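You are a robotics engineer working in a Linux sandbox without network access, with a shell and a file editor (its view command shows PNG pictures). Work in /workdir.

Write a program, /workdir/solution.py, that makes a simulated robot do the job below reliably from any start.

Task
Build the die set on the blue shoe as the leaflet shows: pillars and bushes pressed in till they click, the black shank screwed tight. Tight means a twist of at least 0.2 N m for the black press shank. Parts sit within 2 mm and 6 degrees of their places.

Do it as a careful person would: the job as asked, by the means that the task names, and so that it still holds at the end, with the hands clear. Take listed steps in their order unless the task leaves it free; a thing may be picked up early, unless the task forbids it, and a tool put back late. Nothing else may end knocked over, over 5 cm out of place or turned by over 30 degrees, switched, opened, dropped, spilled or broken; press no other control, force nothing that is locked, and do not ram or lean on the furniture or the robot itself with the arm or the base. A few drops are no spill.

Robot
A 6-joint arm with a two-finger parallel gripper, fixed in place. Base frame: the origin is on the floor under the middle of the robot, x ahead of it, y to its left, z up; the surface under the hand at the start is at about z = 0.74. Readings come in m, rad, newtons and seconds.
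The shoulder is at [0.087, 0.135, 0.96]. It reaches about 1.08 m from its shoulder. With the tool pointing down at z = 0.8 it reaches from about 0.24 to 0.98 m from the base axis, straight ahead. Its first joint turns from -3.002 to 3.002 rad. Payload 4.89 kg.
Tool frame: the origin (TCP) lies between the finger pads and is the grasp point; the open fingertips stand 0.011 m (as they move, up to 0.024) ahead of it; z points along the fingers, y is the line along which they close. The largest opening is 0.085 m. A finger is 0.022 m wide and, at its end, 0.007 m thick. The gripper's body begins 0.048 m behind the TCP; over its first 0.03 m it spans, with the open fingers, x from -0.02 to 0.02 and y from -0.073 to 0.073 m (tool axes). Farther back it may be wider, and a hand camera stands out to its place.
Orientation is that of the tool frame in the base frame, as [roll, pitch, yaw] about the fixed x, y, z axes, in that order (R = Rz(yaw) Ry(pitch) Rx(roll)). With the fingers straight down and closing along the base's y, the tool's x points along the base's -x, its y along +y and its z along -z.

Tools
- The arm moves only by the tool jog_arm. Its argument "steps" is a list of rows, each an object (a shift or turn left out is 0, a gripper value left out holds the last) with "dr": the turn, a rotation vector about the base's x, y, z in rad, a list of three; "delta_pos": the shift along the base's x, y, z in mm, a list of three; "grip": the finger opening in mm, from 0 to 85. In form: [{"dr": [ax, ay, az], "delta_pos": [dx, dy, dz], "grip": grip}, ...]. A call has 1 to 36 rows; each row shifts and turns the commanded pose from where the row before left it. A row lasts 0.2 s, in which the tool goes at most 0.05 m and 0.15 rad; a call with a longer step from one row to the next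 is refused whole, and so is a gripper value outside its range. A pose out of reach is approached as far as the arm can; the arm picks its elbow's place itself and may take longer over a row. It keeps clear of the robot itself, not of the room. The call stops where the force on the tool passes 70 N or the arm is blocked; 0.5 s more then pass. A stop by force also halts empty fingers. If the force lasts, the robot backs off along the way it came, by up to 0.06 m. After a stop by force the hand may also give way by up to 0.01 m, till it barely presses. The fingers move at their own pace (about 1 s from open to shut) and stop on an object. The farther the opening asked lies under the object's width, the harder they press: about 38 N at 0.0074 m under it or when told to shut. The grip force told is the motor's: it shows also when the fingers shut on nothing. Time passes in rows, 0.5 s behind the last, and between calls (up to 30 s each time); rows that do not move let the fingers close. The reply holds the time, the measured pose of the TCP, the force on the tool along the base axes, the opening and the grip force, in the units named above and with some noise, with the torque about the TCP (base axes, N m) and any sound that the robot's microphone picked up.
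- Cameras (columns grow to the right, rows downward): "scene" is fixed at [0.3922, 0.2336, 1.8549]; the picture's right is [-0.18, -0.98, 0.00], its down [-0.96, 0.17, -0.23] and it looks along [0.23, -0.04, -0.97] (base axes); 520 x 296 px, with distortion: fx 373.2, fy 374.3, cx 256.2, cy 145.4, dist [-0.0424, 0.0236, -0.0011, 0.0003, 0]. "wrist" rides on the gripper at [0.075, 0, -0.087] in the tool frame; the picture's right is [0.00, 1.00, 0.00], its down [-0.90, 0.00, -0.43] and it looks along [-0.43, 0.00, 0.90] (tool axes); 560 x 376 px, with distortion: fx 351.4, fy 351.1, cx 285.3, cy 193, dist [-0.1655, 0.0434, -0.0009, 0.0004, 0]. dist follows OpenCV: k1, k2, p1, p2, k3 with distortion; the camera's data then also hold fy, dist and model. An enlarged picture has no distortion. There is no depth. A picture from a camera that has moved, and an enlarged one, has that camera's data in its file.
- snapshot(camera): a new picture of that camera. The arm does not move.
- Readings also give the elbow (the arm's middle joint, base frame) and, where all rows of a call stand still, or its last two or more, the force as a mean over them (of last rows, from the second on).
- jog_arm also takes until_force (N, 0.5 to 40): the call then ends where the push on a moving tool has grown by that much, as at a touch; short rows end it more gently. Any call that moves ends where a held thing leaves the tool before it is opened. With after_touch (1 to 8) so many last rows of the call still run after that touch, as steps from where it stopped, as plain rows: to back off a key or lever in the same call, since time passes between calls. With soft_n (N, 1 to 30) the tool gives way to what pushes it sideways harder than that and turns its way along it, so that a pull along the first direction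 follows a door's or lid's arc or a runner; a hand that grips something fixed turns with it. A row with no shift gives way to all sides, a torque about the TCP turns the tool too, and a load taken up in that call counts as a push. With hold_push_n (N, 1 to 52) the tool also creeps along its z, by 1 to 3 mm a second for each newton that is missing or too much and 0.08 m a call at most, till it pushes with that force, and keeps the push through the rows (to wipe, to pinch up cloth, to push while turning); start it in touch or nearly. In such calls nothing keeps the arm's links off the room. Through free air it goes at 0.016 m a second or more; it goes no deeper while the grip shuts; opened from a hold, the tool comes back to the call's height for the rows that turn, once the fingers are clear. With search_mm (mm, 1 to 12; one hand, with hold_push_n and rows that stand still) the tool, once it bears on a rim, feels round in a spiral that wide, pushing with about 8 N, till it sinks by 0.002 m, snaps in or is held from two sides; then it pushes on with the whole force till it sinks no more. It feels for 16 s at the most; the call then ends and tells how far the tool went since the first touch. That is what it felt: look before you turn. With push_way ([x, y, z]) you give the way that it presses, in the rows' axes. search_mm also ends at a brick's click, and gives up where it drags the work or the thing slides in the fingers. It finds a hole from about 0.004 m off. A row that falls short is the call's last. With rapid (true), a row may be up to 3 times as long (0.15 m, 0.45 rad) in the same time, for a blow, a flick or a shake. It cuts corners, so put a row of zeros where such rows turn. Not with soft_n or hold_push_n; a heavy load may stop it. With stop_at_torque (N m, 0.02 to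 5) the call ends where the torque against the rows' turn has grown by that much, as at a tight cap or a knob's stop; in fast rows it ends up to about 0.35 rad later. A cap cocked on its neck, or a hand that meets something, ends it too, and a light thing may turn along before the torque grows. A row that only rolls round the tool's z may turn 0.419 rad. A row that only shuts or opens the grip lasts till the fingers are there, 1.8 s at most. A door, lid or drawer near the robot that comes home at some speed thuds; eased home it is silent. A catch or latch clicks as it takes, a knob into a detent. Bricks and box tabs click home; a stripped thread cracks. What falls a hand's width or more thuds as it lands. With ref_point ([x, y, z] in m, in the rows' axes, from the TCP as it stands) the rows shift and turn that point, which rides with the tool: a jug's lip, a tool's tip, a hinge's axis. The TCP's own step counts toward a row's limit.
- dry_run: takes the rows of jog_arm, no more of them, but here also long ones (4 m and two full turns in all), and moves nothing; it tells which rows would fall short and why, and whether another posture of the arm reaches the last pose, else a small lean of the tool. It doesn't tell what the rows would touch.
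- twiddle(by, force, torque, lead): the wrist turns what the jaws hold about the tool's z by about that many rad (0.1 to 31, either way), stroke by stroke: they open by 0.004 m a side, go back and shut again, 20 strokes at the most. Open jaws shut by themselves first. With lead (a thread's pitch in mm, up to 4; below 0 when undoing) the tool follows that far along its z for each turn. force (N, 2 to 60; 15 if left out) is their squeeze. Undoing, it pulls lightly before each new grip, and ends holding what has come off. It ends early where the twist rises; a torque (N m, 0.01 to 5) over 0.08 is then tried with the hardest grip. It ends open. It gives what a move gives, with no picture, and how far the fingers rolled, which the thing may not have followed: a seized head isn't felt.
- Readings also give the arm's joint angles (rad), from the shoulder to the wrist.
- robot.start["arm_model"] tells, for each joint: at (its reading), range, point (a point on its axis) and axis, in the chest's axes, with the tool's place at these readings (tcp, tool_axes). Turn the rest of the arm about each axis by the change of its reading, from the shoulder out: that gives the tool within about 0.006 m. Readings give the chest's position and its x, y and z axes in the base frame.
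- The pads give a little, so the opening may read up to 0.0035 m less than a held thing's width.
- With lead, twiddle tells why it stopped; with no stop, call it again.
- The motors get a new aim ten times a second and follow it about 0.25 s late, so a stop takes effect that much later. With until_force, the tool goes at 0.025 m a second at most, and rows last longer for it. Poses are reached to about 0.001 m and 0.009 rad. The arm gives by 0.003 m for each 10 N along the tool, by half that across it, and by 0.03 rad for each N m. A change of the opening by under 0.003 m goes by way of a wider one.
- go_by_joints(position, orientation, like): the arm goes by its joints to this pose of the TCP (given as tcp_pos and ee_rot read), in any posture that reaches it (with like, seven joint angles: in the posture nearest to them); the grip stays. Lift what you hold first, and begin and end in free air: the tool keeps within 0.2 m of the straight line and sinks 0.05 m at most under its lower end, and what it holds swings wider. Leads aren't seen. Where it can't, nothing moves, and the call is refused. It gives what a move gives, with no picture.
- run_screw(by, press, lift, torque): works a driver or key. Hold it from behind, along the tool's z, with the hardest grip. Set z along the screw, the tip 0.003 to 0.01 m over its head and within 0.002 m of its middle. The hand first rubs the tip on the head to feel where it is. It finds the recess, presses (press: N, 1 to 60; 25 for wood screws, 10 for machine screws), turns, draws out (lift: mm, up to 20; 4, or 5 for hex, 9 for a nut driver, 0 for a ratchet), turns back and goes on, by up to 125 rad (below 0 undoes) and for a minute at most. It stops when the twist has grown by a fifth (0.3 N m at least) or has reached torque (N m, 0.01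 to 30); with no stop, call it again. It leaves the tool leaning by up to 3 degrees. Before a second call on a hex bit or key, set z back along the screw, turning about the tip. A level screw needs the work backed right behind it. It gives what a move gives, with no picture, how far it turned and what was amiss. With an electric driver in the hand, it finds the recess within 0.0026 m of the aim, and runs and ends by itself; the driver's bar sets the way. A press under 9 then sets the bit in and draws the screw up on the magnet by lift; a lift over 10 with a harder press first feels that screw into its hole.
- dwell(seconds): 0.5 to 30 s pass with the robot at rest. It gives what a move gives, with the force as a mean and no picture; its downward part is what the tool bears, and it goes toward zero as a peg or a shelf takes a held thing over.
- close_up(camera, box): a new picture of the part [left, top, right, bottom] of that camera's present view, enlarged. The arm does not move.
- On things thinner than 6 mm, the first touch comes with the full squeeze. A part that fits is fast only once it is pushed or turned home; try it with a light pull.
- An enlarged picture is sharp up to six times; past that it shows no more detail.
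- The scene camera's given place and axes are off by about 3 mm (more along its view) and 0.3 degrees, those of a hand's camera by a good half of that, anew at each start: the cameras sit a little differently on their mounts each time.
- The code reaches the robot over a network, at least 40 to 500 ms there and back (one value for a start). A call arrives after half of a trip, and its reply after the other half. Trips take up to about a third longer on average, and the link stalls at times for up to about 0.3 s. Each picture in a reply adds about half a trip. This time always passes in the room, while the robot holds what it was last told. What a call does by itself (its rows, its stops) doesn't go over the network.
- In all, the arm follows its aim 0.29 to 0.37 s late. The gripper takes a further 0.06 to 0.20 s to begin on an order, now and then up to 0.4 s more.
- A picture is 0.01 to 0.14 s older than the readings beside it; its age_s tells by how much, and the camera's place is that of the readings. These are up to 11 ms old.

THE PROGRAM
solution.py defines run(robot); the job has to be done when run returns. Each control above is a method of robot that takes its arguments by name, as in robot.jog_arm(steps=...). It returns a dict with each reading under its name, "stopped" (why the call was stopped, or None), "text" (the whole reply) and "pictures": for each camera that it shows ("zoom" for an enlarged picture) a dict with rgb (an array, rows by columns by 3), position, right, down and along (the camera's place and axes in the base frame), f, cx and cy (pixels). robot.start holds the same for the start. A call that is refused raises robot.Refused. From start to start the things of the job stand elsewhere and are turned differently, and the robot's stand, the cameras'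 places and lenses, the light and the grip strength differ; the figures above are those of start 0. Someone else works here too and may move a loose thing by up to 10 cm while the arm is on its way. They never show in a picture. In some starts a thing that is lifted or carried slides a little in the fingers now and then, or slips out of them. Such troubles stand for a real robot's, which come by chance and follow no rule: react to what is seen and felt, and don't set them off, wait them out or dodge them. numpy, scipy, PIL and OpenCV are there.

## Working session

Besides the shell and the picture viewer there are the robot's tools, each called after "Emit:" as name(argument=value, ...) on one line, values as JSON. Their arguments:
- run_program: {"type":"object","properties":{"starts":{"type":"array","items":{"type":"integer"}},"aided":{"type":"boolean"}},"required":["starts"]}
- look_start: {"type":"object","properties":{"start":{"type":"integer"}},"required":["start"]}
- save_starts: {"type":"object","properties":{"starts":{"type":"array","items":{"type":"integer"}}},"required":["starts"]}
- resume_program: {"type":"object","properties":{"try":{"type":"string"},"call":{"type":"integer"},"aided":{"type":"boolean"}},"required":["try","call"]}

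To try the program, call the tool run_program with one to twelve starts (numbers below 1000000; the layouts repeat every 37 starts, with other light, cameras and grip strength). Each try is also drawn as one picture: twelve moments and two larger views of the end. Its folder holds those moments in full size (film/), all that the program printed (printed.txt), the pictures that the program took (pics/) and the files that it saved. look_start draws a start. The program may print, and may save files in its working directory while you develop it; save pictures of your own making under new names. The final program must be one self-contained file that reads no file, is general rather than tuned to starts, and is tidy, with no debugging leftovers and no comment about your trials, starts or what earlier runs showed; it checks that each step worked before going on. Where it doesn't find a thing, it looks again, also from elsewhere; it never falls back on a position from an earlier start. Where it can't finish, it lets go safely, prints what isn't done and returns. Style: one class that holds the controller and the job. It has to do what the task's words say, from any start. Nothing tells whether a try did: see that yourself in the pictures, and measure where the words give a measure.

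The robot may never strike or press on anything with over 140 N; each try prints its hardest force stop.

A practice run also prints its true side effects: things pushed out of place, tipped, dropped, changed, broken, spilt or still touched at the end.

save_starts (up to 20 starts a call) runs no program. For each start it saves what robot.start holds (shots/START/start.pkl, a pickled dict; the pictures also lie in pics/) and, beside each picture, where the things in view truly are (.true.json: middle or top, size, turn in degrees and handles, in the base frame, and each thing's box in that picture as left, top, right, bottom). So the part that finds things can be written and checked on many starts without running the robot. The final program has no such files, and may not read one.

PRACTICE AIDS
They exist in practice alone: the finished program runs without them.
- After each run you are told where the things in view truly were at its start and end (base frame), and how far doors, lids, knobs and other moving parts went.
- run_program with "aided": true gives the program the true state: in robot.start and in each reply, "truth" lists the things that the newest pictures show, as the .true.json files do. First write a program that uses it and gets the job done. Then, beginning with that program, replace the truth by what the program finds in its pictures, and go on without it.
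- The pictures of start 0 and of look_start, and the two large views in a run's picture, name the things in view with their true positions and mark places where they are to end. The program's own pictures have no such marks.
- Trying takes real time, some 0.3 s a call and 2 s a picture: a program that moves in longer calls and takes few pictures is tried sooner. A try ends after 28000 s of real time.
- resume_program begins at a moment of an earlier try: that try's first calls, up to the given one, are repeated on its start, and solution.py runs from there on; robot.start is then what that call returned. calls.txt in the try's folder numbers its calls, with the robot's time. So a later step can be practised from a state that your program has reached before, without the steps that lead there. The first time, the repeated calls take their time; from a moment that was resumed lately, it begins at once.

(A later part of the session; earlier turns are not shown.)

```bash
cd /workdir && cat src/e_survey.py
```

```text
    # ---------------------------------------------------------------- finding

    def flatten(self, view):
        """A view as it falls on the bench: its colours, its edges as double-angle vectors, and where it shows."""
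        camera = self.camera(view)
        eye, size = camera[:3, 3], 520
        corner = (eye + camera[:3, 2] * (TABLE - eye[2]) / camera[2, 2])[:2] - size / 2 * CELL
        points = np.dstack([*(np.indices((size, size)) * CELL + corner[:, None, None]), np.full((size, size), TABLE)])
        pixels, coarse = self.project(view, points).astype(np.float32), points[2::4, 2::4].reshape(-1, 3)

        def covered(bodies, grow):
            return np.kron(hidden(bodies, coarse, eye, grow).reshape(size // 4, -1), np.ones((4, 4), bool))
        shown = ((pixels > 2) & (pixels < view.size - 3)).all(2) & ~covered(view.fingers + view.load, 2.5 * MM)
        image = cv2.remap(view.image, pixels, None, cv2.INTER_LINEAR, borderMode=cv2.BORDER_REPLICATE)
        strength, angle = thin_edges(image, 0.6)
        field = 2 * cv2.GaussianBlur(np.dstack([np.cos(2 * angle), np.sin(2 * angle)]) * strength[..., None], (0, 0), 0.8)
        field *= shown[..., None] / np.maximum(np.linalg.norm(field, axis=2, keepdims=True), 1)
        return Record(eye=eye, corner=corner, shown=shown, covered=covered, busy=thin_edges(image, 0.9)[0] > 0.7,
                      layers=np.dstack([field, shown]).astype(np.float32))

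    def stack(self, flats, height, corner=CORNER, cells=CELLS):
        """The sum of flattened views over cells of the bench, each brought up to a height."""
        total = 0
        for flat in flats:
            scale = (flat.eye[2] - TABLE) / (flat.eye[2] - TABLE - height)
            x, y = (flat.eye[:2] + scale * (corner - flat.eye[:2]) - flat.corner) / CELL
            total = total + cv2.warpAffine(flat.layers, np.array([[scale, 0, y], [0, scale, x]]), cells[::-1],
                                           flags=cv2.INTER_LINEAR | cv2.WARP_INVERSE_MAP)
        return total

    def map_clutter(self, flats):
        """Heights over the bench up to which something that is not a known part may stand."""
        def disc(diameter):
            return cv2.getStructuringElement(cv2.MORPH_ELLIPSE, (int(diameter / CELL) | 1,) * 2)
        carvers = []
        for flat in flats:
            busy = flat.busy & flat.shown & ~flat.covered(self.bodies(self.resting()), 7 * MM)
            busy = cv2.dilate(cv2.morphologyEx(busy.astype(np.uint8), cv2.MORPH_CLOSE, disc(0.05)), disc(0.005))
            layers = np.dstack([flat.shown & (busy == 0), flat.shown]).astype(np.float32)
            carvers.append(Record(eye=flat.eye, corner=flat.corner, layers=layers))
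        heights, standing = np.zeros(CELLS), self.stack(carvers, 0.0)[..., 1] > 0.5
        for height in np.arange(0.0075, 0.27, 0.015):
            bare, shown = np.moveaxis(self.stack(carvers, height), 2, 0)
            standing &= bare <= 0.3 * shown
            heights += 0.015 * standing
        heights = cv2.morphologyEx(heights, cv2.MORPH_OPEN, disc(0.011))
        # A plain wall shows no edges, so one is assumed a little to the left of everything that was found.
        wall = max([0.42] + [self.frame_of(part)[1, 3] for part in self.resting()]) + 0.06
        heights[:, int((wall - CORNER[1]) / CELL):] = 1.0
        self.clutter = cv2.dilate(heights, disc(0.016))

    def is_fixture(self, point):
        """Whether a point lies in clutter that was there while all parts were accounted for."""
        return self.fixtures is not None and self.fixtures[cells_of(point)]

    def plan_view(self, part, rest):
        """Points and tangents of the edges that a part and all that is seated on it show from straight above."""
        eye, found = UP * 5, []
        members = [(member.kind, rest @ self.offset_of(member, part)) for member in self.family(part)]
        for kind, frame in members:
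            points, tangents = edges(kind, apply(inverse(frame), eye), CELL, False)
            points, tangents = apply(frame, points), tangents @ frame[:3, :3].T
            others = [(other, solids(name)) for name, other in members if other is not frame]
            shown = (np.abs(tangents[:, 2]) < 0.7) & ~hidden(others, points, eye, -0.3 * MM)
            found.append((points[shown], tangents[shown]))
        return tuple(np.vstack(column) for column in zip(*found))

    def candidates(self, flats, part, rest, floor, support, count):
        """The frames in which a part that rests in this way, on the support if any, fits the edges best."""
        rest = self.laid(part, rest)
        points, tangents = self.plan_view(part, rest)
        levels = np.round((points[:, 2] + floor) / (2 * MM)) * 2 * MM
        if abs(rest[2, 2]) < 0.99:
            levels[:] = np.median(levels)
        reach = np.hypot(points[:, 0], points[:, 1]).max()
        half, corner, cells = int(reach / CELL) + 2, CORNER, CELLS
        if support is not None:
            cells = (2 * (int(radius_of(support.kind) / CELL) + half),) * 2
            corner = self.frame_of(support)[:2, 3] - np.multiply(cells, CELL / 2)
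        fields = {level: self.stack(flats, level, corner, cells) for level in np.unique(levels)}
        fields = {level: total[..., :2] / (total[..., 2:] + 0.7) for level, total in fields.items()}
        best, yaws = np.zeros(cells, np.float32), np.zeros(cells)
        for yaw in headings(part.kind, rest, 2.5 * CELL / reach):
            spots = np.rint(apply(upright(0, 0, 0, yaw), points)[:, :2] / CELL).astype(int) + half
            angles = -2 * (yaw + np.arctan2(tangents[:, 1], tangents[:, 0]))
            vectors, score = np.c_[np.cos(angles), np.sin(angles)] / len(points), 0
            for level, field in fields.items():
                kernel = np.zeros((2 * half + 1, 2 * half + 1, 2), np.float32)
                np.add.at(kernel, tuple(spots[levels == level].T), vectors[levels == level])
                score = score + np.pad(cv2.matchTemplate(field, kernel, cv2.TM_CCORR), half)
            yaws[score > best] = yaw
            best = np.maximum(best, score)
        found = []
        while len(found) < count and best.max() > 0.16:
            cell = np.unravel_index(best.argmax(), cells)
            spot = corner + np.multiply(cell, CELL)
            cv2.circle(best, (int(cell[1]), int(cell[0])), int(max(0.008, reach / 3) / CELL), 0, -1)
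            frame = upright(*spot, TABLE + floor, yaws[cell]) @ rest
            below = np.array([[*spot, self.frame_of(support)[2, 3] + MM]]) if support else None
            if self.vacant(part, frame) and (not support or distance_to(self.bodies([support]), below) < 6 * MM):
                found.append(frame)
        return found

    def vacant(self, part, frame):
        """Whether the upper core of a shape in this frame stays out of the parts already found."""
        points = apply(frame, skin_of(part.kind) * (0.7, 0.7, 0.8) + 0.1 * UP * height_of(part.kind))
        points = points[points[:, 2] >= np.percentile(points[:, 2], 70)]
        return distance_to(self.bodies(self.resting()), points).min() > -0.5 * MM

    def confirm(self, views, part, frame):
        """Fits a part near a frame in the views that show it best; gives the quality and the frame."""
        part.frame = frame
        sights = self.sights(views, part, [part])
        counts = np.array([len(self.outline(sight, frame).local) for sight in sights])
        views = [views[k] for k in np.argsort(-counts)[:4] if counts[k] >= max(12, counts.max() / 2)]
        sights, place, part.frame = self.sights(views, part), self.slider(part, frame), None
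        turns = part.kind in PLATES or abs(frame[2, 2]) < 0.99
        spread = (2 * MM, 2 * MM, 1e-6, 0.05 if turns else 1e-6)
        values, quality = self.polish(sights, place, np.zeros(4), spread, (3, 2, 1.2), fewest=12)
        doubts = sum(kind == part.kind and np.linalg.norm(spot - frame[:3, 3]) < 6 * MM for kind, spot in self.doubted)
        doubts += (len(views) < 2) + 2 * self.is_fixture(frame[:3, 3])
        return quality - 0.08 * doubts - oddness(part.kind, frame), place(values)

    def floors(self, kind, plates):
        """The heights over the bench at which a kind may stand on, or in, each of the plates."""
        return [(self.frame_of(plate)[2, 3] + height_of(plate.kind) - TABLE - depth, plate) for plate in plates
                for depth in [0.0] + [18 * MM] * (plate.kind in STANDS and kind in RACKED) + [9.5 * MM] * (kind == 'shank')]

    def identify(self, views, flats, parts):
        """Looks for the parts whose places aren't known, as they usually stand: upright on the bench or in a stand."""
        options, stands = [], [part for part in self.resting() if part.kind in STANDS]
        for kind, part in {part.kind: part for part in parts if part.frame is None}.items():
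            floors = [(0.0, None)] + [(10 * MM, stand) for stand in stands if kind in RACKED]
            sides = 2 if kind in PLATES and part.last is not None else 1
            for rest, (floor, stand) in product(rests(kind)[:sides], floors):
                frames = self.candidates(flats, part, rest, floor, stand, 2 if kind in PLATES else 5)
                options += [(*self.confirm(views, part, frame), kind) for frame in frames]
        for quality, frame, kind in sorted(options, key=lambda option: -option[0]):
            part = next((part for part in parts if part.kind == kind and part.frame is None), None)
            self.note('  found' if part and quality > 0.5 else '  other', kind, frame[:3, 3] / MM, quality, quiet=quality < 0.42 or not self.vacant(Record(kind=kind), frame) or not part)  #D
            if part is not None and quality > 0.5 and self.vacant(part, frame):
                part.frame = frame

    def leads(self, views, flats, part):
        """Spots at which a missing part may be, the likeliest first: blobs that nothing explains, rough matches
        in any rest on the bench or on a plate, and the surroundings of where it went missing."""
        kind, found = part.kind, []
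        fresh = (self.clutter > 0) & (True if self.fixtures is None else ~self.fixtures)
        _, _, stats, centres = cv2.connectedComponentsWithStats(fresh.astype(np.uint8))
        for (*_, width, length, area), centre in zip(stats[1:], centres[1:]):
            if area > 60:
                misfit = abs(np.log(max(width, length) * CELL / (2 * reach_of(kind) + 0.015)))
                found.append((0.62 - 0.3 * misfit, CORNER + centre[::-1] * CELL))
        plates = [other for other in self.resting() if other.kind in PLATES]
        for rest, (floor, plate) in product(rests(kind), [(0.0, None)] + self.floors(kind, plates) * (kind not in PLATES)):
            for frame in self.candidates(flats, part, rest, floor, plate, 1 if plate else 4):
                quality, frame = self.confirm(views, part, frame)
                found.append((quality, middle_of(kind, frame)[:2]))
        if part.last is not None:
            found += [(0.3, part.last[:2] + offset) for offset in product(0.035 * np.arange(-2, 3), repeat=2)]
            found = [(rank - np.linalg.norm(spot - part.last[:2]), spot) for rank, spot in found]
        spots = []
        for rank, spot in sorted(found, key=lambda lead: -lead[0]):
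            if np.hypot(*spot) < 1.1 and all(np.linalg.norm(spot - other) > 0.015 for other in spots):
                spots.append(spot)
                self.note('  lead', spot / MM, rank, quiet=len(spots) > 5)  #D
        return spots

    def examine(self, part, spot):
        """Looks at a spot from two sides and fits a missing part there, as it may rest or lean.
        Tells whether it is there."""
        kind, reach, views = part.kind, reach_of(part.kind), []
        plates = [other for other in self.resting() if other.kind in PLATES and distance_to(
            self.bodies([other]), np.array([[*spot[:2], self.frame_of(other)[2, 3]]])) < 0.02]
        floors = {0.0} | {round(floor, 4) for floor, _ in self.floors(kind, plates)}
        area = np.vstack([ring(*spot[:2], TABLE + floor + MM, radius, 0.01)[0]
                          for floor, radius in product((0, max(floors)), (reach / 2, reach + 0.015))])
        for _ in range(2):
            self.go_to_see(area, unlike=self.aim if views else None)
            views.append(self.look(area))
            self.mark_known(views[-1])
        sights = self.sights(views, part)
        open_sights = [Record(**{**vars(sight), 'others': []}) for sight in sights]
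        slack = 0.8 * MM + reach / 50
        step, fits = 2.5 * slack / reach, [(0.42, None)]
        for give, rotations in ((1e-6, rests(kind)), (2 * MM, leanings(kind, step))):
            rough = []
            for floor, rotation in product(floors, rotations):
                for yaw in headings(kind, rotation, step):
                    place = self.slider(part, self.laid(part, rotation, spot, TABLE + floor, yaw))
                    values, score = self.search(open_sights, place, np.zeros(2), [(0.022, 1.5 * slack)] * 2, slack)
                    rough.append((score, place(values)))
            rough = (frame for _, frame in sorted(rough, key=lambda fit: -fit[0]) if self.vacant(part, frame))
            for frame in islice(rough, 8):
                place, spread = self.slider(part, frame), np.array([2 * MM, 2 * MM, give, 2 * MM, give, give])
                spread[3:] /= reach
                values, quality = self.polish(sights, place, np.zeros(6), spread, (6, 5, 4, 3, 2, 1.5, 1))
                shown, whole = (sum(len(self.outline(sight, place(values) @ sight.offset).local) for sight in group)
                                for group in (sights, open_sights))
                fits.append((quality * min(1, 2 * shown / max(whole, 1)) - 20 * give - oddness(kind, frame), place(values)))
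            quality, part.frame = max(fits, key=lambda fit: fit[0])
            best = max(fits[1:], key=lambda fit: fit[0], default=(0, np.eye(4)))  #D
            self.note('examine', kind, spot[:2] / MM, 'lean' if give > MM else 'rest', best[0], middle_of(kind, best[1]) / MM, np.degrees(np.arccos(best[1][2, 2].round(6))), views=views * int(best[0] > 0.3), sights=sights, frame=best[1])  #D
            if quality > 0.5:
                break
            part.frame = part.frame if give > MM else None
        return part.frame is not None

    def mark_known(self, view):
        """Marks the edges of the known parts in a view, so that they aren't taken for those of another."""
        outlines = [self.outline(self.sights([view], part, [part])[0], self.frame_of(part)) for part in self.resting()]
        for outline in outlines:
            for pixel, normal in zip(outline.pixels, outline.normals):
                ends = np.rint(pixel + np.outer((-4, 4), normal[::-1] * (1, -1))).astype(int)
                cv2.line(view.known, *ends.tolist(), 1, 5)

    def tour(self):
        """Pictures of the whole bench; each tour takes them from other places than the one before."""
        odd, views = self.surveys % 2, []
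        self.surveys += 1
        across = np.linspace(-0.47, 0.27, 5) if odd else np.linspace(-0.55, 0.33, 6)
        for row, (x, lean) in enumerate(((0.53, -0.05), (0.67, 0.05), (0.8, 0.2)) if odd else
                                        ((0.5, -0.15), (0.65, -0.1), (0.8, 0.0))):
            for y in across[::1 if row % 2 else -1]:
                spot = np.array([x, y]) * min(1, 0.86 / np.hypot(x, y))
                yaw = np.interp(y, (-0.55, -0.3, 0.1, 0.33), (-0.6, 0, 0, 1.0))
                tool = pose((*spot, TABLE + 0.28), tool_rotation(yaw, lean))
                self.travel(tool, grip=None if self.held else 0)
                views.append(self.look())
        return views

    def survey(self, rounds):
        """Looks over the bench: checks the loose things that are known, finds the rest and maps the clutter.
        The more rounds have failed, the more leads it follows."""
        views, shoe = self.tour(), self.parts[0]
        loose = [part for part in self.parts if part.carrier is None and part is not self.held]
        if not self.calibrated:
            flats = [self.flatten(view) for view in views]
            self.identify(views, flats, [shoe])
            self.map_clutter(flats)
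            if shoe.frame is not None:
                self.calibrate(shoe)
            if not self.calibrated:
                shoe.frame = None
                return
        for part in loose:
            known = part.frame
            if known is not None:
                quality, frame = self.confirm(views, part, known)
                moved = np.linalg.norm(frame[:3, 3] - known[:3, 3]) > 1.5 * MM
                part.frame = frame if moved else known
                if quality < 0.35:
                    self.lose(part)
                self.note('  lost', part.kind, quality, quiet=quality >= 0.35)  #D
        flats = [self.flatten(view) for view in views]
        self.identify(views, flats, [part for part in loose if part.kind in PLATES])
        self.identify(views, flats, [part for part in loose if part.kind not in PLATES])
        self.map_clutter(flats)
        self.draw_map()  #D
        if self.fixtures is None and not self.missing():
            self.fixtures = cv2.dilate(self.clutter, np.ones((9, 9))) > 0
        for part in self.missing():
            for spot in self.leads(views, flats, part)[:3 + 3 * rounds]:
                with suppress(Setback):
                    if self.examine(part, spot):
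                        self.map_clutter(flats)
                        break

    def take_stock(self):
        """Looks for all missing parts: first where they went missing, then all over the bench."""
        for part in self.missing():
            if part.last is not None:
                with suppress(Setback):
                    self.examine(part, part.last)
        for rounds in range(3):
            if self.missing():
                self.survey(rounds)
        for part in self.missing():
            part.last = None

    def find(self, kind, loose=True):
        """The nearest part of a kind, after looking for it again if need be."""
        for again in (False, True):
            if again:
                self.take_stock()
            known = [part for part in self.resting() if part.kind == kind and (part.carrier is None or not loose)]
            if known:
                return min(known, key=lambda part: np.linalg.norm(self.frame_of(part)[:2, 3]))
        raise Impasse(f'no {kind} is to be seen')

    def remeasure(self, part, handy=None):
        """Measures a loose part from close by, from another side if need be. Tells whether it was there."""
        unlike = None
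        for _ in range(2):
            self.go_to_see(self.top_edges(part), handy, unlike)
            frame, quality = self.measure(part, [self.look(self.points_of(part))], 7 * MM)
            if quality > 0.38:
                # The shoe's place is known from several sides, so a small difference is the single view's.
                corners = apply(frame, skin_of(part.kind)) - apply(part.frame, skin_of(part.kind))
                if part.kind != 'shoe' or np.abs(corners).max() > 0.8 * MM:
                    part.frame = frame
                return True
            unlike = self.aim
        return False

    def locate(self, part, handy=None):
        """Measures a loose part, and gives it up for missing if it isn't there."""
        if not self.remeasure(part, handy):
            self.doubted.append((part.kind, part.frame[:3, 3]))
            self.lose(part)
            raise Setback(f'the {part.kind} is not where it was seen')

    def expect(self, part):
        """A last look before the hand closes in: a part that shows well enough has to be where it was measured."""
        view, frame = self.look(self.points_of(part)), self.frame_of(part)
        sights = self.sights([view], part)
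        quality = self.polish(sights, self.slider(part, frame), np.zeros(4), (MM, MM, MM, 0.01), (6, 4, 3, 2, 1.5, 1))[1]
        shown = sum(len(self.outline(sight, frame @ sight.offset).local) for sight in sights)
        self.note('expect', part.kind, quality, shown, views=[view], sights=sights, frame=frame, quiet=quality > 0.45)  #D
        if shown > 60 and quality < 0.22:
            raise Setback(f'the {part.kind} has been moved')
```

```bash
cd /workdir && sed -n 1,300p src/f_job.py
```

```text
    # ---------------------------------------------------------------- handling

    def approach_cost(self, tool, opening, target=None):
        """The hazard of coming to a pose along the fingers."""
        worst = 0
        for distance in (0, 0.04, 0.08):
            if worst < BLOCKED:
                worst = max(worst, self.hazard(backed(tool, distance), opening, target=target))
        return worst

    def plan_grasp(self, part, purpose):
        """The best way to take hold of a part; purpose gives the cost of having it in the fingers like that."""
        kind, step, frame = part.kind, STEPS[part.kind], self.frame_of(part)
        standing, options = kind in PLATES or frame[2, 2] > 0.99, []
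        frames = [frame] + [overturned(kind, frame)] * (kind in REVERSIBLE and not standing)
        for frame, spin in product(frames, (0, np.pi) if kind in PLATES else np.arange(24) * np.pi / 12):
            based = frame @ upright(0, 0, 0, spin)
            for pitch in np.arange(-26, 27) * 0.1 if abs(based[2, 1]) < (0.5 if kind in PLATES else 0.14) else ():
                axes = based[:3, :3] @ tool_rotation(0, pitch)
                if tilt_of(axes) > 0.87:
                    continue
                cost = 3 * (pitch ** 2 + tilt_of(axes) ** 2) + 0.04 * angle_between(axes, self.aim)
                for more, hold in holds(kind, pitch, None if standing else axes[2, ::2]):
                    tool = based @ inverse(in_fingers(kind, *hold))
                    if lowest_tip(tool, step.width) > TABLE + 1.5 * MM:
                        options += [(cost + more + 0.1 * (14 - play),
                                     Record(tool=tool, hold=hold, frame=based, opening=step.width + play * MM))
                                    for play in (14, 8, 5)]
        costs = {}

        def surcharge(grasp):
            cost = self.approach_cost(grasp.tool, grasp.opening, part)
            if cost >= BLOCKED or not self.posture(raised(grasp.tool, 0.03)).reached:
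                return BLOCKED
            key = tuple(grasp.hold.round(4))
            if key not in costs:
                costs[key] = purpose(in_fingers(kind, *grasp.hold))
            return cost + costs[key] + sum(np.linalg.norm(tool[:3, 3] - grasp.tool[:3, 3]) < 6 * MM
                                           and angle_between(tool, grasp.tool) < 0.4 for tool in self.fumbled)
        grasp, cost = cheapest(options, surcharge)
        self.note('grasp', kind, cost, grasp and grasp.hold / MM, grasp and grasp.opening / MM, quiet=cost < 0.5)  #D
        return grasp

    def pick(self, part, purpose=lambda frame: 0.0):
        """Takes a part and lifts it clear. Tells whether there was a way to take hold of it."""
        kind, step = part.kind, STEPS[part.kind]
        height = height_of(kind) - step.hold
        grasp = self.plan_grasp(part, purpose)
        self.locate(part, grasp and backed(grasp.tool, height + 0.07))
        grasp = self.plan_grasp(part, purpose)
        if grasp is None:
            return False
        self.travel(backed(grasp.tool, height + 0.04), grip=grasp.opening)
        self.glide(backed(grasp.tool, height + 0.012), step=0.015)
        part.frame = grasp.frame
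        self.expect(part)
        self.fumbled.append(grasp.tool)
        if self.glide(grasp.tool, step=0.005, until_force=10):
            self.settle(grasp.tool, within=0.7 * MM)
            self.set_grip(0)
        self.say('gripped')  #D
        if abs(self.opening - step.width) > 3.5 * MM or self.grip_force < 10:
            self.set_grip(grasp.opening)
            raise Setback(f'the fingers did not close on the {kind}')
        self.fumbled.pop()
        view = self.look(self.points_of(part), 4 * MM)
        frame, measured = self.measure(part, [view], 2 * MM)
        local = inverse(self.tool) @ (frame if measured > 0.48 else grasp.frame)
        x, _, z = apply(local, UP * step.hold)
        part.hold = np.array([x, z, np.arctan2(-local[0, 2], -local[2, 2])])
        self.held, part.frame, part.misses = part, in_fingers(kind, *part.hold), 0
        part.seen, quality = self.fit_hold(view, part.hold)
        self.note('ref', (part.seen - part.hold) / MM, measured, quality, 'hold', part.hold / MM)  #D
        if quality > measured + 0.2:
            part.hold, part.frame = part.seen, in_fingers(kind, *part.seen)
        self.lift_clear()
        self.check_hold()
        return True

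    def lift_clear(self):
        """Lifts the held part straight up till it is free of whatever it stood in or round."""
        rise = next((rise for rise in np.arange(0.024, 0.12, 0.008)
                     if self.hazard(raised(self.aim, rise), self.opening, loaded=True) < BLOCKED), 0.024)
        self.glide(raised(self.aim, rise + 0.008), step=0.008)

    def fit_hold(self, view, hold, freedom=1.0, spans=()):
        """Fits the held part's place between the pads to a picture, after searches over the spans if any."""
        sights = self.sights([view], self.held)

        def place(values):
            return self.tool @ pose((0, values[3], 0)) @ in_fingers(self.held.kind, *values[:3])
        values = np.r_[hold, 0.0]
        for span in spans:
            ranges = [(span / 2, span / 10), (span, span / 10), (25 * span, 3 * span), (0, 1)]
            values = self.search(sights, place, values, ranges, span / 14)[0]
        spread = np.r_[np.multiply((0.7 * MM, 3 * MM, 0.03), freedom), 0.3 * MM]
        values, quality = self.polish(sights, place, values, spread, (4, 3, 2, 1.5, 1) if freedom == 1 else (1.5, 1))
        return values[:3], quality

    def check_grip(self):
        part = self.held
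        if part and abs(self.opening - STEPS[part.kind].width) > 3.5 * MM:
            self.lose(part)
            raise Setback(f'the {part.kind} has slipped out of the fingers')

    def check_hold(self):
        """Makes sure that the part is still in the fingers, and follows it if it has slid."""
        self.check_grip()
        part = self.held
        view = self.look(self.points_of(part))
        unmoved = self.fit_hold(view, part.seen, freedom=0.03)[1]
        seen, quality = self.fit_hold(view, part.seen)
        if quality < 0.6:
            farther = self.fit_hold(view, part.seen, spans=(14 * MM, 4 * MM))
            seen, quality = farther if farther[1] > quality + 0.08 else (seen, quality)
        slid = quality > max(0.38, unmoved + 0.15) and (np.abs(seen - part.seen) > (0.5 * MM, 0.8 * MM, 0.03)).any()
        self.note('SLID' if slid else 'hold', part.kind, (seen - part.seen) / MM, unmoved, quality, views=[view], sights=self.sights([view], part), frame=self.tool @ in_fingers(part.kind, *seen), quiet=not slid and unmoved > 0.45)  #D
        if slid:
            part.hold, part.seen = part.hold + seen - part.seen, seen
            part.frame = in_fingers(part.kind, *part.hold)

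    def let_go(self, opening, frame, carrier=None):
        """Takes the load off the held part, opens and backs away; the part is then taken to be in this frame."""
        if np.linalg.norm(self.force) > 4:
            self.glide(self.tool)
        self.set_grip(opening)
        part, self.held = self.held, None
        part.frame, part.carrier = frame, carrier
        self.withdraw(height_of(part.kind) - STEPS[part.kind].hold + 0.03)

    def withdraw(self, distance):
        self.glide(backed(self.aim, 0.01), backed(self.aim, distance), step=0.02)

    def free_spots(self, kind):
        """Places within easy reach where a part would stand well apart from everything else."""
        spots = np.array([(x, y, TABLE + 5 * MM) for x, y in product(np.arange(self.front, 0.85, 0.02), np.arange(-0.5, 0.5, 0.02))
                          if 0.55 < np.hypot(x, y) < 0.85])
        gaps = cv2.distanceTransform((self.clutter == 0).astype(np.uint8), cv2.DIST_L2, 5) * CELL
        gaps = np.minimum(gaps[cells_of(spots)], distance_to(self.bodies(self.resting()), spots)) - radius_of(kind)
        costs = 30 * np.maximum(0.07 - gaps, 0) + np.linalg.norm(spots - self.tool[:3, 3], axis=1)
        return [(costs[k], spots[k]) for k in np.argsort(costs)[:12] if gaps[k] > 5 * MM]

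    def set_down(self):
        """Puts the held part on a free spot, upright if the hand can turn it that far."""
        part, options = self.held, []
        opening = STEPS[part.kind].width + 14 * MM
        for (cost, spot), rest, spin, yaw in product(self.free_spots(part.kind), rests(part.kind), (0, np.pi),
                                                     np.arange(12) * np.pi / 6):
            frame = self.laid(part, rest, spot, TABLE, yaw) @ upright(0, 0, 0, spin)
            tool = frame @ inverse(part.frame)
            if tilt_of(tool) < 1.12:
                options.append((cost + 6 * (1 - rest[2, 2]) + 0.05 * angle_between(tool, self.aim), frame))

        def setting(frame):
            tool = frame @ inverse(part.frame)
            return raised(tool, max(0.0, TABLE + MM - lowest_tip(tool, self.opening)))
        frame = cheapest(options, lambda frame: max(self.approach_cost(setting(frame), opening),
                                                    self.hazard(raised(setting(frame), 0.03), opening)))[0]
        if frame is None:
            raise Setback(f'there is no free spot for the {part.kind}')
        self.travel(raised(setting(frame), 0.02))
        self.check_hold()
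        near = raised(setting(frame), 4 * MM)
        self.glide(near, step=0.008)
        self.settle(near, part.frame[:3, 3], within=MM)
        self.glide(raised(self.aim, -12 * MM), step=0.001, until_force=2.5)
        self.check_grip()
        self.say('set down')  #D
        self.let_go(opening, frame)

    def touch_poses(self, point, opening):
        """Poses, with costs, in which the fingertips bear on a point from above."""
        options = []
        for yaw, lean in product(np.arange(12) * np.pi / 6, (0, 0.2, 0.4, 0.55, 0.7)):
            rotation = tool_rotation(yaw, lean)
            tool = pose(point - rotation @ (11 * MM * (lean > 0), 0, fingertip(opening)), rotation)
            options.append((6 * lean ** 2 + 0.04 * angle_between(tool, self.aim), tool))
        return options

    def touch(self, tool, opening, force, proud=0.0):
        """Comes down with the fingertips on something that may stand this proud of a pose, and presses on it."""
        self.travel(raised(tool, proud + 0.025), grip=opening)
        self.glide(raised(tool, proud + 0.012), step=0.01)
        self.settle(raised(tool, proud + 0.012), within=0.7 * MM)
        self.glide(raised(self.aim, -proud - 0.016), step=0.004, until_force=4)
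        self.bear_down(force)

    def bear_down(self, force):
        for _ in range(4):
            self.push_down(force)
            if self.force[2] > force / 2:
                break

    def drag(self, part):
        """Slides a part that can't be gripped where it lies to a nearer and freer place, with a fingertip on it."""
        middle, points, options = middle_of(part.kind, part.frame), self.points_of(part) + 3 * MM * UP, []
        opening, force = (20 * MM, 14) if part.kind in PLATES else (0.0, 5)
        others = [other for other in self.resting() if self.root_of(other) is not part]
        line = middle + np.outer(np.arange(0, 0.06, 0.2 * MM), UP)
        crown = line[distance_to(self.bodies([part]), line) < 0][-1]
        least = np.clip(distance_to(self.bodies(others), points).min(), -MM, 8 * MM) - MM
        for heading, distance in product(np.arange(16) * np.pi / 8, (0.04, 0.08, 0.12, 0.16)):
            way = np.array([np.cos(heading), np.sin(heading), 0])
            end = middle + distance * way
            swept = np.vstack([points + step * way for step in np.arange(0, distance + MM, 0.01)])
            if distance_to(self.bodies(others), swept).min() > least and np.hypot(*end[:2]) < 0.95 and end[0] > self.front:
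                cost = (40 * max(0.0, np.hypot(*end[:2]) - 0.9) + 4 * distance + self.crowding(swept, np.zeros(len(swept)), 1, [])
                        + 3 * self.crowding(points + distance * way, np.zeros(len(points)), 0.02, others))
                options += [(cost + more, (tool, distance * way)) for more, tool in self.touch_poses(crown + opening / 2 * way, opening)]

        def hazard(plan):
            tool, shift = plan
            return max(self.hazard(pose(share * shift + rise * UP) @ tool, opening, target=part)
                       for share, rise in ((0, 0.025), (0, 3 * MM), (0.5, 0), (1, 0)))
        plan = cheapest(options, hazard)[0]
        if plan is None:
            raise Setback(f'the {part.kind} can neither be gripped nor slid')
        self.touch(plan[0], opening, force)
        self.say('touch')  #D
        count = int(np.linalg.norm(plan[1]) / (6 * MM))
        self.jog([{'delta_pos': (plan[1] / count / MM).tolist()}] * count, hold_push_n=force, push_way=[0, 0, -1])
        self.say('dragged')  #D
        part.frame = pose(plan[1]) @ part.frame
        self.glide(raised(self.tool, 0.04), step=0.02)
        self.lose(part)
        self.find_strays()

    def move_aside(self, part):
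        if self.pick(part):
            self.set_down()
        else:
            self.drag(part)

    def neighbours(self, part, within):
        """The loose parts of the job that come within a distance of a part, the nearest first."""
        body = self.bodies([part])
        gaps = [(distance_to(body, self.points_of(other)).min(), other) for other in self.resting()
                if other.carrier is None and other.kind in STEPS and other is not self.root_of(part)]
        return [other for gap, other in sorted(gaps, key=lambda pair: pair[0]) if gap < within]

    def lying_on(self, part):
        """The loose parts that rest on a plate, or on what is seated on it."""
        return [other for member in self.family(part) if part.kind in PLATES for other in self.neighbours(member, 3 * MM)
                if self.points_of(other)[:, 2].max() > part.frame[2, 3] + height_of(part.kind)
                and (other.kind not in PLATES or other.frame[2, 3] > part.frame[2, 3] + 2 * MM)]

    def make_room(self, part):
        """Deals with a part that the fingers can't get at: takes its nearest neighbour away, or slides it."""
        near = [other for other in self.neighbours(part, 0.03) if other.kind not in PLATES or part.kind not in PLATES]
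        if near and np.hypot(*part.frame[:2, 3]) < 0.95 and self.pick(near[0]):
            self.set_down()
        else:
            self.drag(part)

    # ---------------------------------------------------------------- the job

    def plan_seat(self, kind, carrier, spot, in_hand):
        """How to seat a part that lies like this in the hand; None if it can't be seated so."""
        step, base, options = STEPS[kind], self.frame_of(carrier), []
        if kind == 'shank' and (in_hand[2, 2] > -0.997 or abs(in_hand[0, 3]) > 3 * MM):
            return None
        for spin, play in product((0, np.pi) if kind in PLATES else np.arange(24) * np.pi / 12, (14, 8)):
            slot = upright(*np.multiply(spot, MM), step.level, spin)
            tool = base @ slot @ inverse(in_hand)
            short = max(0.0, base[2, 3] + step.face + MM - lowest_tip(tool, step.width))
            if (tilt_of(tool) < 0.92 and short < step.entry - 3 * MM
                    and self.posture(raised(tool, step.entry + 0.025)).reached):
                twist = abs(wrap(yaw_of(tool) - np.pi - self.posture(tool).heading))
                options.append((0.1 * (14 - play) + 30 * short + (twist if kind == 'shank' else 0.04 * angle_between(tool, self.aim)),
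                                Record(slot=slot, short=short, tool=raised(tool, short), opening=step.width + play * MM)))
        return cheapest(options, lambda plan: max(self.approach_cost(plan.tool, plan.opening),
                                                  self.hazard(raised(plan.tool, 0.03), plan.opening)))[0]

    def take(self, kind, carrier, spot):
        """Gets a part of this kind into the fingers in such a way that it can be seated."""
        def seatable(in_hand):
            return self.plan_seat(kind, carrier, spot, in_hand) is not None
        for _ in range(8):
            if self.held and self.held.kind == kind and self.held.misses < 2 and seatable(self.held.frame):
                return
            if self.held:
                self.set_down()
            part = self.find(kind)
            hindrances = [other for other in self.lying_on(self.root_of(carrier)) + self.lying_on(part)
                          if other is not part]
            if hindrances:
                self.move_aside(hindrances[0])
            elif carrier.carrier is None and carrier.kind == 'top' and carrier.frame[2, 2] < 0.99:
                self.move_aside(carrier)
            elif not self.pick(part, lambda in_hand: 0 if seatable(in_hand) else 4):
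                self.make_room(part)
        raise Setback(f'the {kind} cannot be taken in a way that lets it be seated')

    def offer(self, carrier, spot):
        """Brings the held part to just above its place. Gives the plan for seating it."""
        part, step = self.held, STEPS[self.held.kind]

        def plan_now():
            plan = self.plan_seat(part.kind, carrier, spot, part.frame)
```

```bash
cd /workdir && sed -n 300,600p src/f_job.py; cat src/y_debug.py src/z_tail.py; cat mk
```

```text
            plan = self.plan_seat(part.kind, carrier, spot, part.frame)
            if plan is None:
                raise Setback(f'the {part.kind} cannot be seated as it lies in the fingers')
            return plan

        def above(rise):
            return raised(self.frame_of(carrier) @ plan.slot @ inverse(part.frame), step.entry + rise)
        plan = plan_now()
        self.locate(self.root_of(carrier), above(0.025))
        plan = plan_now()
        self.travel(above(0.02))
        in_hand = part.frame
        self.check_hold()
        if part.frame is not in_hand:
            plan = plan_now()
            self.travel(above(0.02))
        self.expect(self.root_of(carrier))
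        self.glide(above(3 * MM), step=0.008)
        self.settle(above(3 * MM), part.frame[:3, 3])
        self.note('slot', part.kind, (self.frame_of(carrier) @ plan.slot)[:3, 3] / MM, 'short', plan.short / MM)  #D
        self.say('above')  #D
        return plan

    def gap(self, carrier, plan):
        """How far the held part is above its seat."""
        self.check_grip()
        return self.frame_of(self.held)[2, 3] - (self.frame_of(carrier) @ plan.slot)[2, 3]

    def ease_in(self, carrier, plan, gap):
        """Lowers the held part to a gap in steps so short that it barely presses, giving way to what it meets."""
        self.jog([STILL] * 4)
        free = np.r_[self.force, self.moment[2]]
        for _ in range(45):
            if self.gap(carrier, plan) < gap:
                break
            *aside, push, twist = np.r_[self.force, self.moment[2]] - free
            shift = np.r_[np.clip(np.multiply(aside, 0.25), -0.4, 0.4) * (np.hypot(*aside) > 0.5),
                          np.interp(push, (0.7, 2.5, 5), (-0.6, -0.1, 0.3))] * MM
            yaw = np.clip(0.04 * twist, -0.005, 0.005) * (abs(twist) > 0.06)
            self.note('  ease', self.frame_of(self.held)[:3, 3] / MM, np.r_[aside, push], twist, self.pops, quiet=abs(push) < 0.7 and np.hypot(*aside) < 0.5)  #D
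            self.glide(pose(self.aim[:3, 3] + shift, turn(UP * yaw) @ self.aim[:3, :3]), rest=4)

    def sink(self, carrier, plan, allowed, force):
        """Lowers the held part into its place and pushes it on, feeling for the hole if it bears on a rim.
        Gives the gap that is left, and whether it had to feel."""
        part, searches = self.held, 0
        for _ in range(5):
            self.glide(raised(self.aim, plan.short - self.gap(carrier, plan) - 3 * MM), step=0.004, until_force=force / 2)
            self.push_down(force)
            self.say('pushed')  #D
            if self.gap(carrier, plan) > allowed and self.force[2] > force / 3:
                self.push_down(force + 4, search_mm=3)
                self.say('searched')  #D
                searches += 1
            if self.gap(carrier, plan) <= allowed or searches and self.force[2] > force / 3:
                break
        self.check_hold()
        gap = self.gap(carrier, plan)
        if gap > allowed:
            part.misses += 1
            raise Setback(f'the {part.kind} stopped {gap / MM:.0f} mm above its seat')
        return gap, searches > 0

    def seat(self, carrier, spot):
        """Puts the held part in its place."""
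        part, step, clicks = self.held, STEPS[self.held.kind], self.clicks
        plan = self.offer(carrier, spot)
        if len(self.family(part)) > 1:
            self.ease_in(carrier, plan, step.entry - 6 * MM)
        allowed = min(plan.short + 5 * MM, step.entry - 3 * MM)
        gap, searched = self.sink(carrier, plan, allowed, 14 if step.clicks else 9)
        self.let_go(plan.opening, plan.slot, carrier)
        if searched:
            # Feeling for the hole may have pushed the carrier along.
            self.remeasure(self.root_of(carrier))
        self.press_home(part, max(gap, 0.0), step.clicks and self.clicks == clicks)

    def press_home(self, part, gap, till_click):
        """Presses a part down by a gap, or till it clicks, and checks it. If it won't sit, it counts as loose again."""
        clicks = self.clicks
        for force in (18, 45):
            if gap > 1.5 * MM or till_click and self.clicks == clicks:
                gap = self.press(part, force, max(gap, 0.0))
        seen = self.see_gap(part, max(gap, 0.0) + 0.01)
        if seen is None or gap < -4 * MM:
            self.lose(part)
        elif seen > 3.5 * MM or gap > 2.8 * MM:
            part.frame, part.carrier = raised(self.frame_of(part), seen), None
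        if part.carrier is None:
            raise Setback(f'the {part.kind} does not sit in its place')

    def press(self, part, force, proud):
        """Presses on a part with the fingertips, rocking it if it hangs on a rim, and tells how far it then stands
        above its seat."""
        opening = max(0.0, STEPS[part.kind].width - 10 * MM)
        top = apply(self.frame_of(part), UP * height_of(part.kind))
        tool = cheapest(self.touch_poses(top, opening), lambda tool: self.approach_cost(raised(tool, 4 * MM), opening))[0]
        if tool is None:
            return proud
        self.touch(tool, opening, 5, proud)
        for way in ((-1, 0), (0, 1), (1, 0), (0, -1)):
            if self.tool[2, 3] - tool[2, 3] > 5 * MM:
                self.jog([{'delta_pos': [sign * way[0], sign * way[1], 0]} for sign in [1] * 4 + [-1] * 4],
                         hold_push_n=4, push_way=[0, 0, -1])
                self.say('rocked')  #D
        self.bear_down(force)
        gap = self.tool[2, 3] - tool[2, 3]
        self.say('pressed %.1f' % (gap / MM))  #D
        self.glide(raised(self.tool, 0.06), step=0.02)
        return gap

    def see_gap(self, part, most, handy=None):
        """Looks how far a part stands above the place where it is taken to be; None if it isn't seen there."""
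        frame, points, unlike = self.frame_of(part), self.points_of(part), None
        for _ in range(2):
            self.go_to_see(self.top_edges(part), backed(self.aim, 0.03) if handy is None else handy, unlike)
            sights = self.sights([self.look(np.vstack([points, points + most * UP]))], part)
            place, fits = self.slider(part, frame), []
            for rise in np.arange(3 * MM, most + 3 * MM, 8 * MM):
                values = self.search(sights, place, rise * UP, [(0, 1), (0, 1), (4 * MM, 0.4 * MM)], 0.4 * MM)[0]
                fits.append(self.polish(sights, place, np.r_[values, 0, 0, 0], (0.3 * MM, 0.3 * MM, 2 * MM, 0.005, 0.003, 0.003)))
            values, quality = max(fits, key=lambda fit: fit[1])
            self.note('seated', part.kind, values / MM, quality, views=[sights[0].view], sights=sights, frame=place(values))  #D
            if quality > 0.38:
                return values[2]
            unlike = self.aim
        return None

    def twiddle(self, by, **options):
        """Turns the shank by its stem through an angle, or till it resists."""
        for _ in range(6):
            reply = self.read(self.robot.twiddle(by=float(np.clip(by, -31, 31)), force=25,
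                                                 lead=PITCH_MM if by > 0 else -PITCH_MM, **options))
            self.aim = self.tool
            self.say('twiddled')  #D
            by -= reply['fingers rolled']
            if abs(by) < 1 or 'twist' in (reply['stopped'] or ''):
                break

    def wrench(self, width):
        """One stroke with the fingers on the shank's flange, in steps that get shorter as it resists.
        Gives the lasting twist that the wrist felt; single readings are too noisy for that."""
        start, felt = self.aim, [0.0] * 5
        while angle_between(self.aim, start) < 1.2 and abs(self.opening - width) < 3.5 * MM:
            step = np.interp(max(felt[-2:]), (0.6 * TIGHT, TIGHT), (0.07, 0.015))
            self.glide(pose(self.aim[:3, 3], turn(-step * UP) @ self.aim[:3, :3]))
            felt.append(self.moment[2])
            slipping = np.sum(np.greater(felt, 1.2 * TIGHT)) > 24
            if np.median(felt[-5:]) > 2 * TIGHT or min(felt[-2:]) > 2.5 * TIGHT or slipping:
                break
        self.note('twist', angle_between(self.aim, start), np.array(felt[5:]).round(2) * 100, self.force, self.pops)  #D
        return max(np.median(felt[-5:]), min(felt[-2:]))

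    def tighten(self, shank):
        """Takes the shank by its flange, where the pads have the most leverage, and turns it on till it is tight.
        Gives the twist."""
        width, twist = 2 * radius_of('shank'), 0.0
        centre = apply(self.frame_of(shank), UP * (STEPS['shank'].entry + 1.2 * MM + fingertip(width)))
        tool = pose(centre, tool_rotation(np.arctan2(centre[1], centre[0]) + 0.6))
        self.set_grip(width + 12 * MM)
        for _ in range(8):
            self.glide(raised(tool, 6 * MM), step=0.008)
            self.glide(tool, step=0.002, until_force=5)
            self.settle(tool, within=0.5 * MM)
            self.set_grip(0)
            self.say('flange')  #D
            earlier, twist = twist, self.wrench(width)
            self.set_grip(width + 12 * MM)
            if twist > 2 * TIGHT or min(twist, earlier) > 1.2 * TIGHT:
                break
        return twist

    def screw(self, carrier, spot):
        """Sets the held shank into its hole and turns it in till it is tight. If it binds early, undoes it again."""
        part, step, plan = self.held, STEPS['shank'], self.offer(carrier, spot)
        self.sink(carrier, plan, step.entry - 2 * MM, 8)
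        # Twiddling stops short of the seat, for it would bear down hard enough there to loosen a bush.
        self.twiddle(THREAD - 1.2, torque=1.25 * TIGHT)
        self.held, part.frame, part.carrier, stem = None, plan.slot, carrier, self.aim
        twist = self.tighten(part)
        self.withdraw(0.08)
        gap = self.see_gap(part, 8 * MM)
        if gap is None:
            self.lose(part)
        elif twist > 1.1 * TIGHT and gap < 2.2 * MM:
            return
        else:
            self.travel(backed(stem, 0.05), grip=plan.opening)
            self.glide(stem, step=0.005, until_force=10)
            self.twiddle(-1.3 * THREAD)
            self.set_grip(plan.opening)
            part.frame, part.carrier = raised(self.frame_of(part), step.entry / 2), None
        raise Setback('the shank did not come tight on its seat')

    def open_places(self):
        """The kinds and spots of the parts that aren't seated yet, in the leaflet's order."""
        taken = [(part.kind, tuple(np.round(part.frame[:2, 3] / MM))) for part in self.parts if part.carrier]
        return [(kind, spot) for kind, step in STEPS.items() for spot in step.spots if (kind, spot) not in taken]

    def claim_stray(self, part, near=None):
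        """Looks whether a missing part has fallen into one of its places, or into the one near a point."""
        kind, step, places = part.kind, STEPS[part.kind], self.open_places()
        carriers = [other for other in self.resting() if other.kind == step.carrier]
        for carrier, spot in product(carriers, [spot for other, spot in places if other == kind]):
            slot = upright(*np.multiply(spot, MM), step.level)
            if near is not None and np.linalg.norm((self.frame_of(carrier) @ slot)[:2, 3] - near[:2]) > 0.015:
                continue
            part.frame, part.carrier = slot, carrier
            gap = self.see_gap(part, step.entry)
            if gap is None:
                part.frame, part.carrier = None, None
            elif kind == places[0][0] != 'shank':
                return self.press_home(part, gap + 2 * MM, step.clicks)
            else:
                part.frame, part.carrier = raised(self.frame_of(part), gap), None
                return

    def find_strays(self):
        """Looks for the parts that have gone missing: where that happened, on the bench, and in their places."""
        strays = [part for part in self.missing() if part.last is not None]
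        for part in strays:
            if part.kind in STEPS and self.held is None:
                self.claim_stray(part, part.last)
        if any(part.frame is None for part in strays):
            self.take_stock()
        for part in strays:
            if part.kind in STEPS and self.held is None and part.frame is None:
                self.claim_stray(part)

    def press_again(self):
        """Presses the clicking parts home once more, after one was heard to pop loose."""
        for part in reversed(self.resting()):
            if part.carrier and STEPS[part.kind].clicks:
                self.locate(self.root_of(part))
                self.press_home(part, 3 * MM, False)
        self.pops = 0

    def recover(self):
        """After a setback: notes whether the part is still in the hand, and backs away."""
        with suppress(Setback):
            self.check_grip()
        self.aim = self.tool
        if self.held:
            self.lift_clear()
        elif self.tool[2, 3] < TABLE + 0.18:
            self.withdraw(0.05)

    def build(self):
        """Works through the open places, and tries again after each setback."""
        self.take_stock()
        self.front = min([0.6] + [self.frame_of(part)[0, 3] + 0.02 for part in self.resting()])
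        setbacks = Counter()
        while self.open_places() or self.pops:
            try:
                self.find_strays()
                level = all(self.frame_of(part)[2, 2] > 0.99 for part in self.resting() if part.carrier)
                if self.pops and level and self.held is None:
                    self.press_again()
                for kind, spot in self.open_places()[:1]:
                    carrier = self.find(STEPS[kind].carrier, loose=False)
                    self.sabotage(kind, carrier, spot)  #D
                    self.take(kind, carrier, spot)
                    if (kind, spot) in self.open_places()[:1]:
                        (self.screw if kind == 'shank' else self.seat)(carrier, spot)
            except (Setback, self.robot.Refused) as setback:
                print(f'Setback: {setback}.')
                self.note('SETBACK', setback)  #D
                self.recover()
                setbacks[len(self.open_places())] += 1
                if max(setbacks.values()) > 10:
                    raise Impasse('too many setbacks') from setback

    def finish(self):
        """Puts down whatever is still held and takes the hand away."""
        try:
            if self.held:
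                self.set_down()
            self.travel(self.home)
        except (Setback, self.robot.Refused) as setback:
            print(f'While clearing away: {setback}.')
            self.recover()

    def run(self):
        try:
            self.build()
            print('The die set is built.')
        except (Impasse, Setback, self.robot.Refused) as reason:
            print(f'Stopped: {reason}. Not done:', ', '.join(kind for kind, _ in self.open_places()))
        self.finish()

    def say(self, tag):
        r = self.reply
        extra = [l for l in r['text'].split('\n') if not l.startswith(('clock', 'tcp_pos', 'ee_rot', 'force', 'mean force', 'moment', 'opening', 'grip_force', 'joint', 'elbow', 'chest', 'stops so'))]
        extra = [l.replace("the force on the tool changed by as much as was asked; the commanded pose now lies on the row's line, as far along as the tool got", 'TOUCH') for l in extra]
        pos = self.frame_of(self.held)[:3, 3] if self.held else self.tool[:3, 3]
        self.note(tag, pos / MM, self.force, r['moment'], 'open %.1f' % (r['opening'] / MM), r['grip_force'], *extra)

    def draw_map(self):
        im = cv2.applyColorMap((np.clip(self.clutter / 0.27, 0, 1) * 255).astype(np.uint8), cv2.COLORMAP_JET)
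        im[self.clutter == 0] = 0
        for part in self.resting():
            for u, v in ((apply(self.frame_of(part), skin(solids(part.kind), 2 * MM))[:, :2] - CORNER) / CELL).astype(int):
                cv2.circle(im, (int(v), int(u)), 0, (255, 255, 255))
        cv2.imwrite(f'map{self.surveys}.png', im[::-1, ::-1])
        self.note('MISSING', [p.kind for p in self.parts if p.frame is None])

    def note(self, *words, views=(), sights=(), frame=None, quiet=False):
        import time
        if quiet:
            return
        text = ' '.join(np.array2string(w, precision=1, suppress_small=True) if isinstance(w, np.ndarray) else f'{w:.2f}' if isinstance(w, float) else str(w) for w in words)
        names = []
        for view in views:
            self.drawn = getattr(self, 'drawn', 0) + 1
            im = np.ascontiguousarray((255 * (view.rgb[:, :, ::-1] / 255) ** 0.75).astype(np.uint8))
            for sight in sights:
                if sight.view is view:
                    for u, v in self.outline(sight, frame @ sight.offset).pixels:
                        im[int(round(v)), int(round(u))] = (0, 0, 255)
            cv2.putText(im, text[:70], (3, 368), 0, 0.45, (0, 255, 255), 1)
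            cv2.imwrite(f'd{self.drawn:03d}.jpg', im, [cv2.IMWRITE_JPEG_QUALITY, 88])
            names.append(f'd{self.drawn:03d}')
        with open('log.txt', 'a') as f:
            f.write(f"{self.reply.get('clock', 0):6.1f} c{time.process_time():.0f} {text} {' '.join(names)}\n")

    def sabotage(self, kind, carrier, spot):
        pass


def run(robot):
    DieSetBuilder(robot).run()
#!/bin/bash
cd /workdir; cat src/{a_head,b_models,c_geom,d_class,e_survey,f_job,y_debug,z_tail}.py > solution.py; python3 -m py_compile solution.py && python3 -m pyflakes solution.py 2>/dev/null; wc -l solution.py
```

```bash
cd /workdir && cat /tmp/st2.py; ls runs 2>/dev/null | tail -20; ls; cat lg ev
```

```text
import re,glob,numpy as np
seqs=[]
for f in glob.glob('runs/029*/log.txt'):
    cur=[]
    for l in open(f):
        m=re.search(r'settle \[(.*?)\] \[(.*?)\]',l)
        if m: cur.append(np.array((m.group(1)+' '+m.group(2)).replace('-',' -').split(),float))
        elif cur: seqs.append(np.array(cur)); cur=[]
print(len(seqs), np.bincount([len(s) for s in seqs]))
for s in seqs[:24]: print(' | '.join('%.1f %.1f z%.1f r%.0f'%(x[0],x[1],x[2],np.linalg.norm(x[3:])) for x in s))
021_start18
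021_start42
021_start45
021_start50
021_start52
021_start54
022_start12
023_start12
024_start45
025_start12
026_start12
026_start45
026_start54
027_start45
028_start45
028_start52
028_start54
029_start18
029_start45
029_start54
__pycache__
dev.py
ed.py
ev
exp1.py
lg
lib0.py
mk
mos.py
mount0.npy
off.py
old
pics
runs
shots
solution.py
src
start0
t1.py
t10.py
t2.py
t3.py
t4.py
t5.py
t6.py
t7.py
t8.py
t9.py
v
vis.py
#!/bin/bash
cat runs/$1*/log.txt | sed 's/the force on the tool changed by as much as was asked; the commanded pose now lies on the row.s line, as far along as the tool got/TOUCH/' | cut -c1-${2:-200}
#!/bin/bash
# notable events of a run
for d in runs/$1*; do echo == $d; ./lg ${d#runs/} ${2:-150} | awk '/ grasp /{if($5==g)next; g=$5} {print}' | grep -E "SETBACK|examine|grasp|rocked|searched|set down|dragged|SLID|pop| twist |travel|MISSING \[.+\]|hindered|expect|lost" | grep -v "expect spring 0.[345]\|expect shoe 0.00 0\|twiddled.*wrist" | awk '/ grasp /{if($5+0<1.2 || $4==k){k=$4; next}; k=$4} {print}'; done
```

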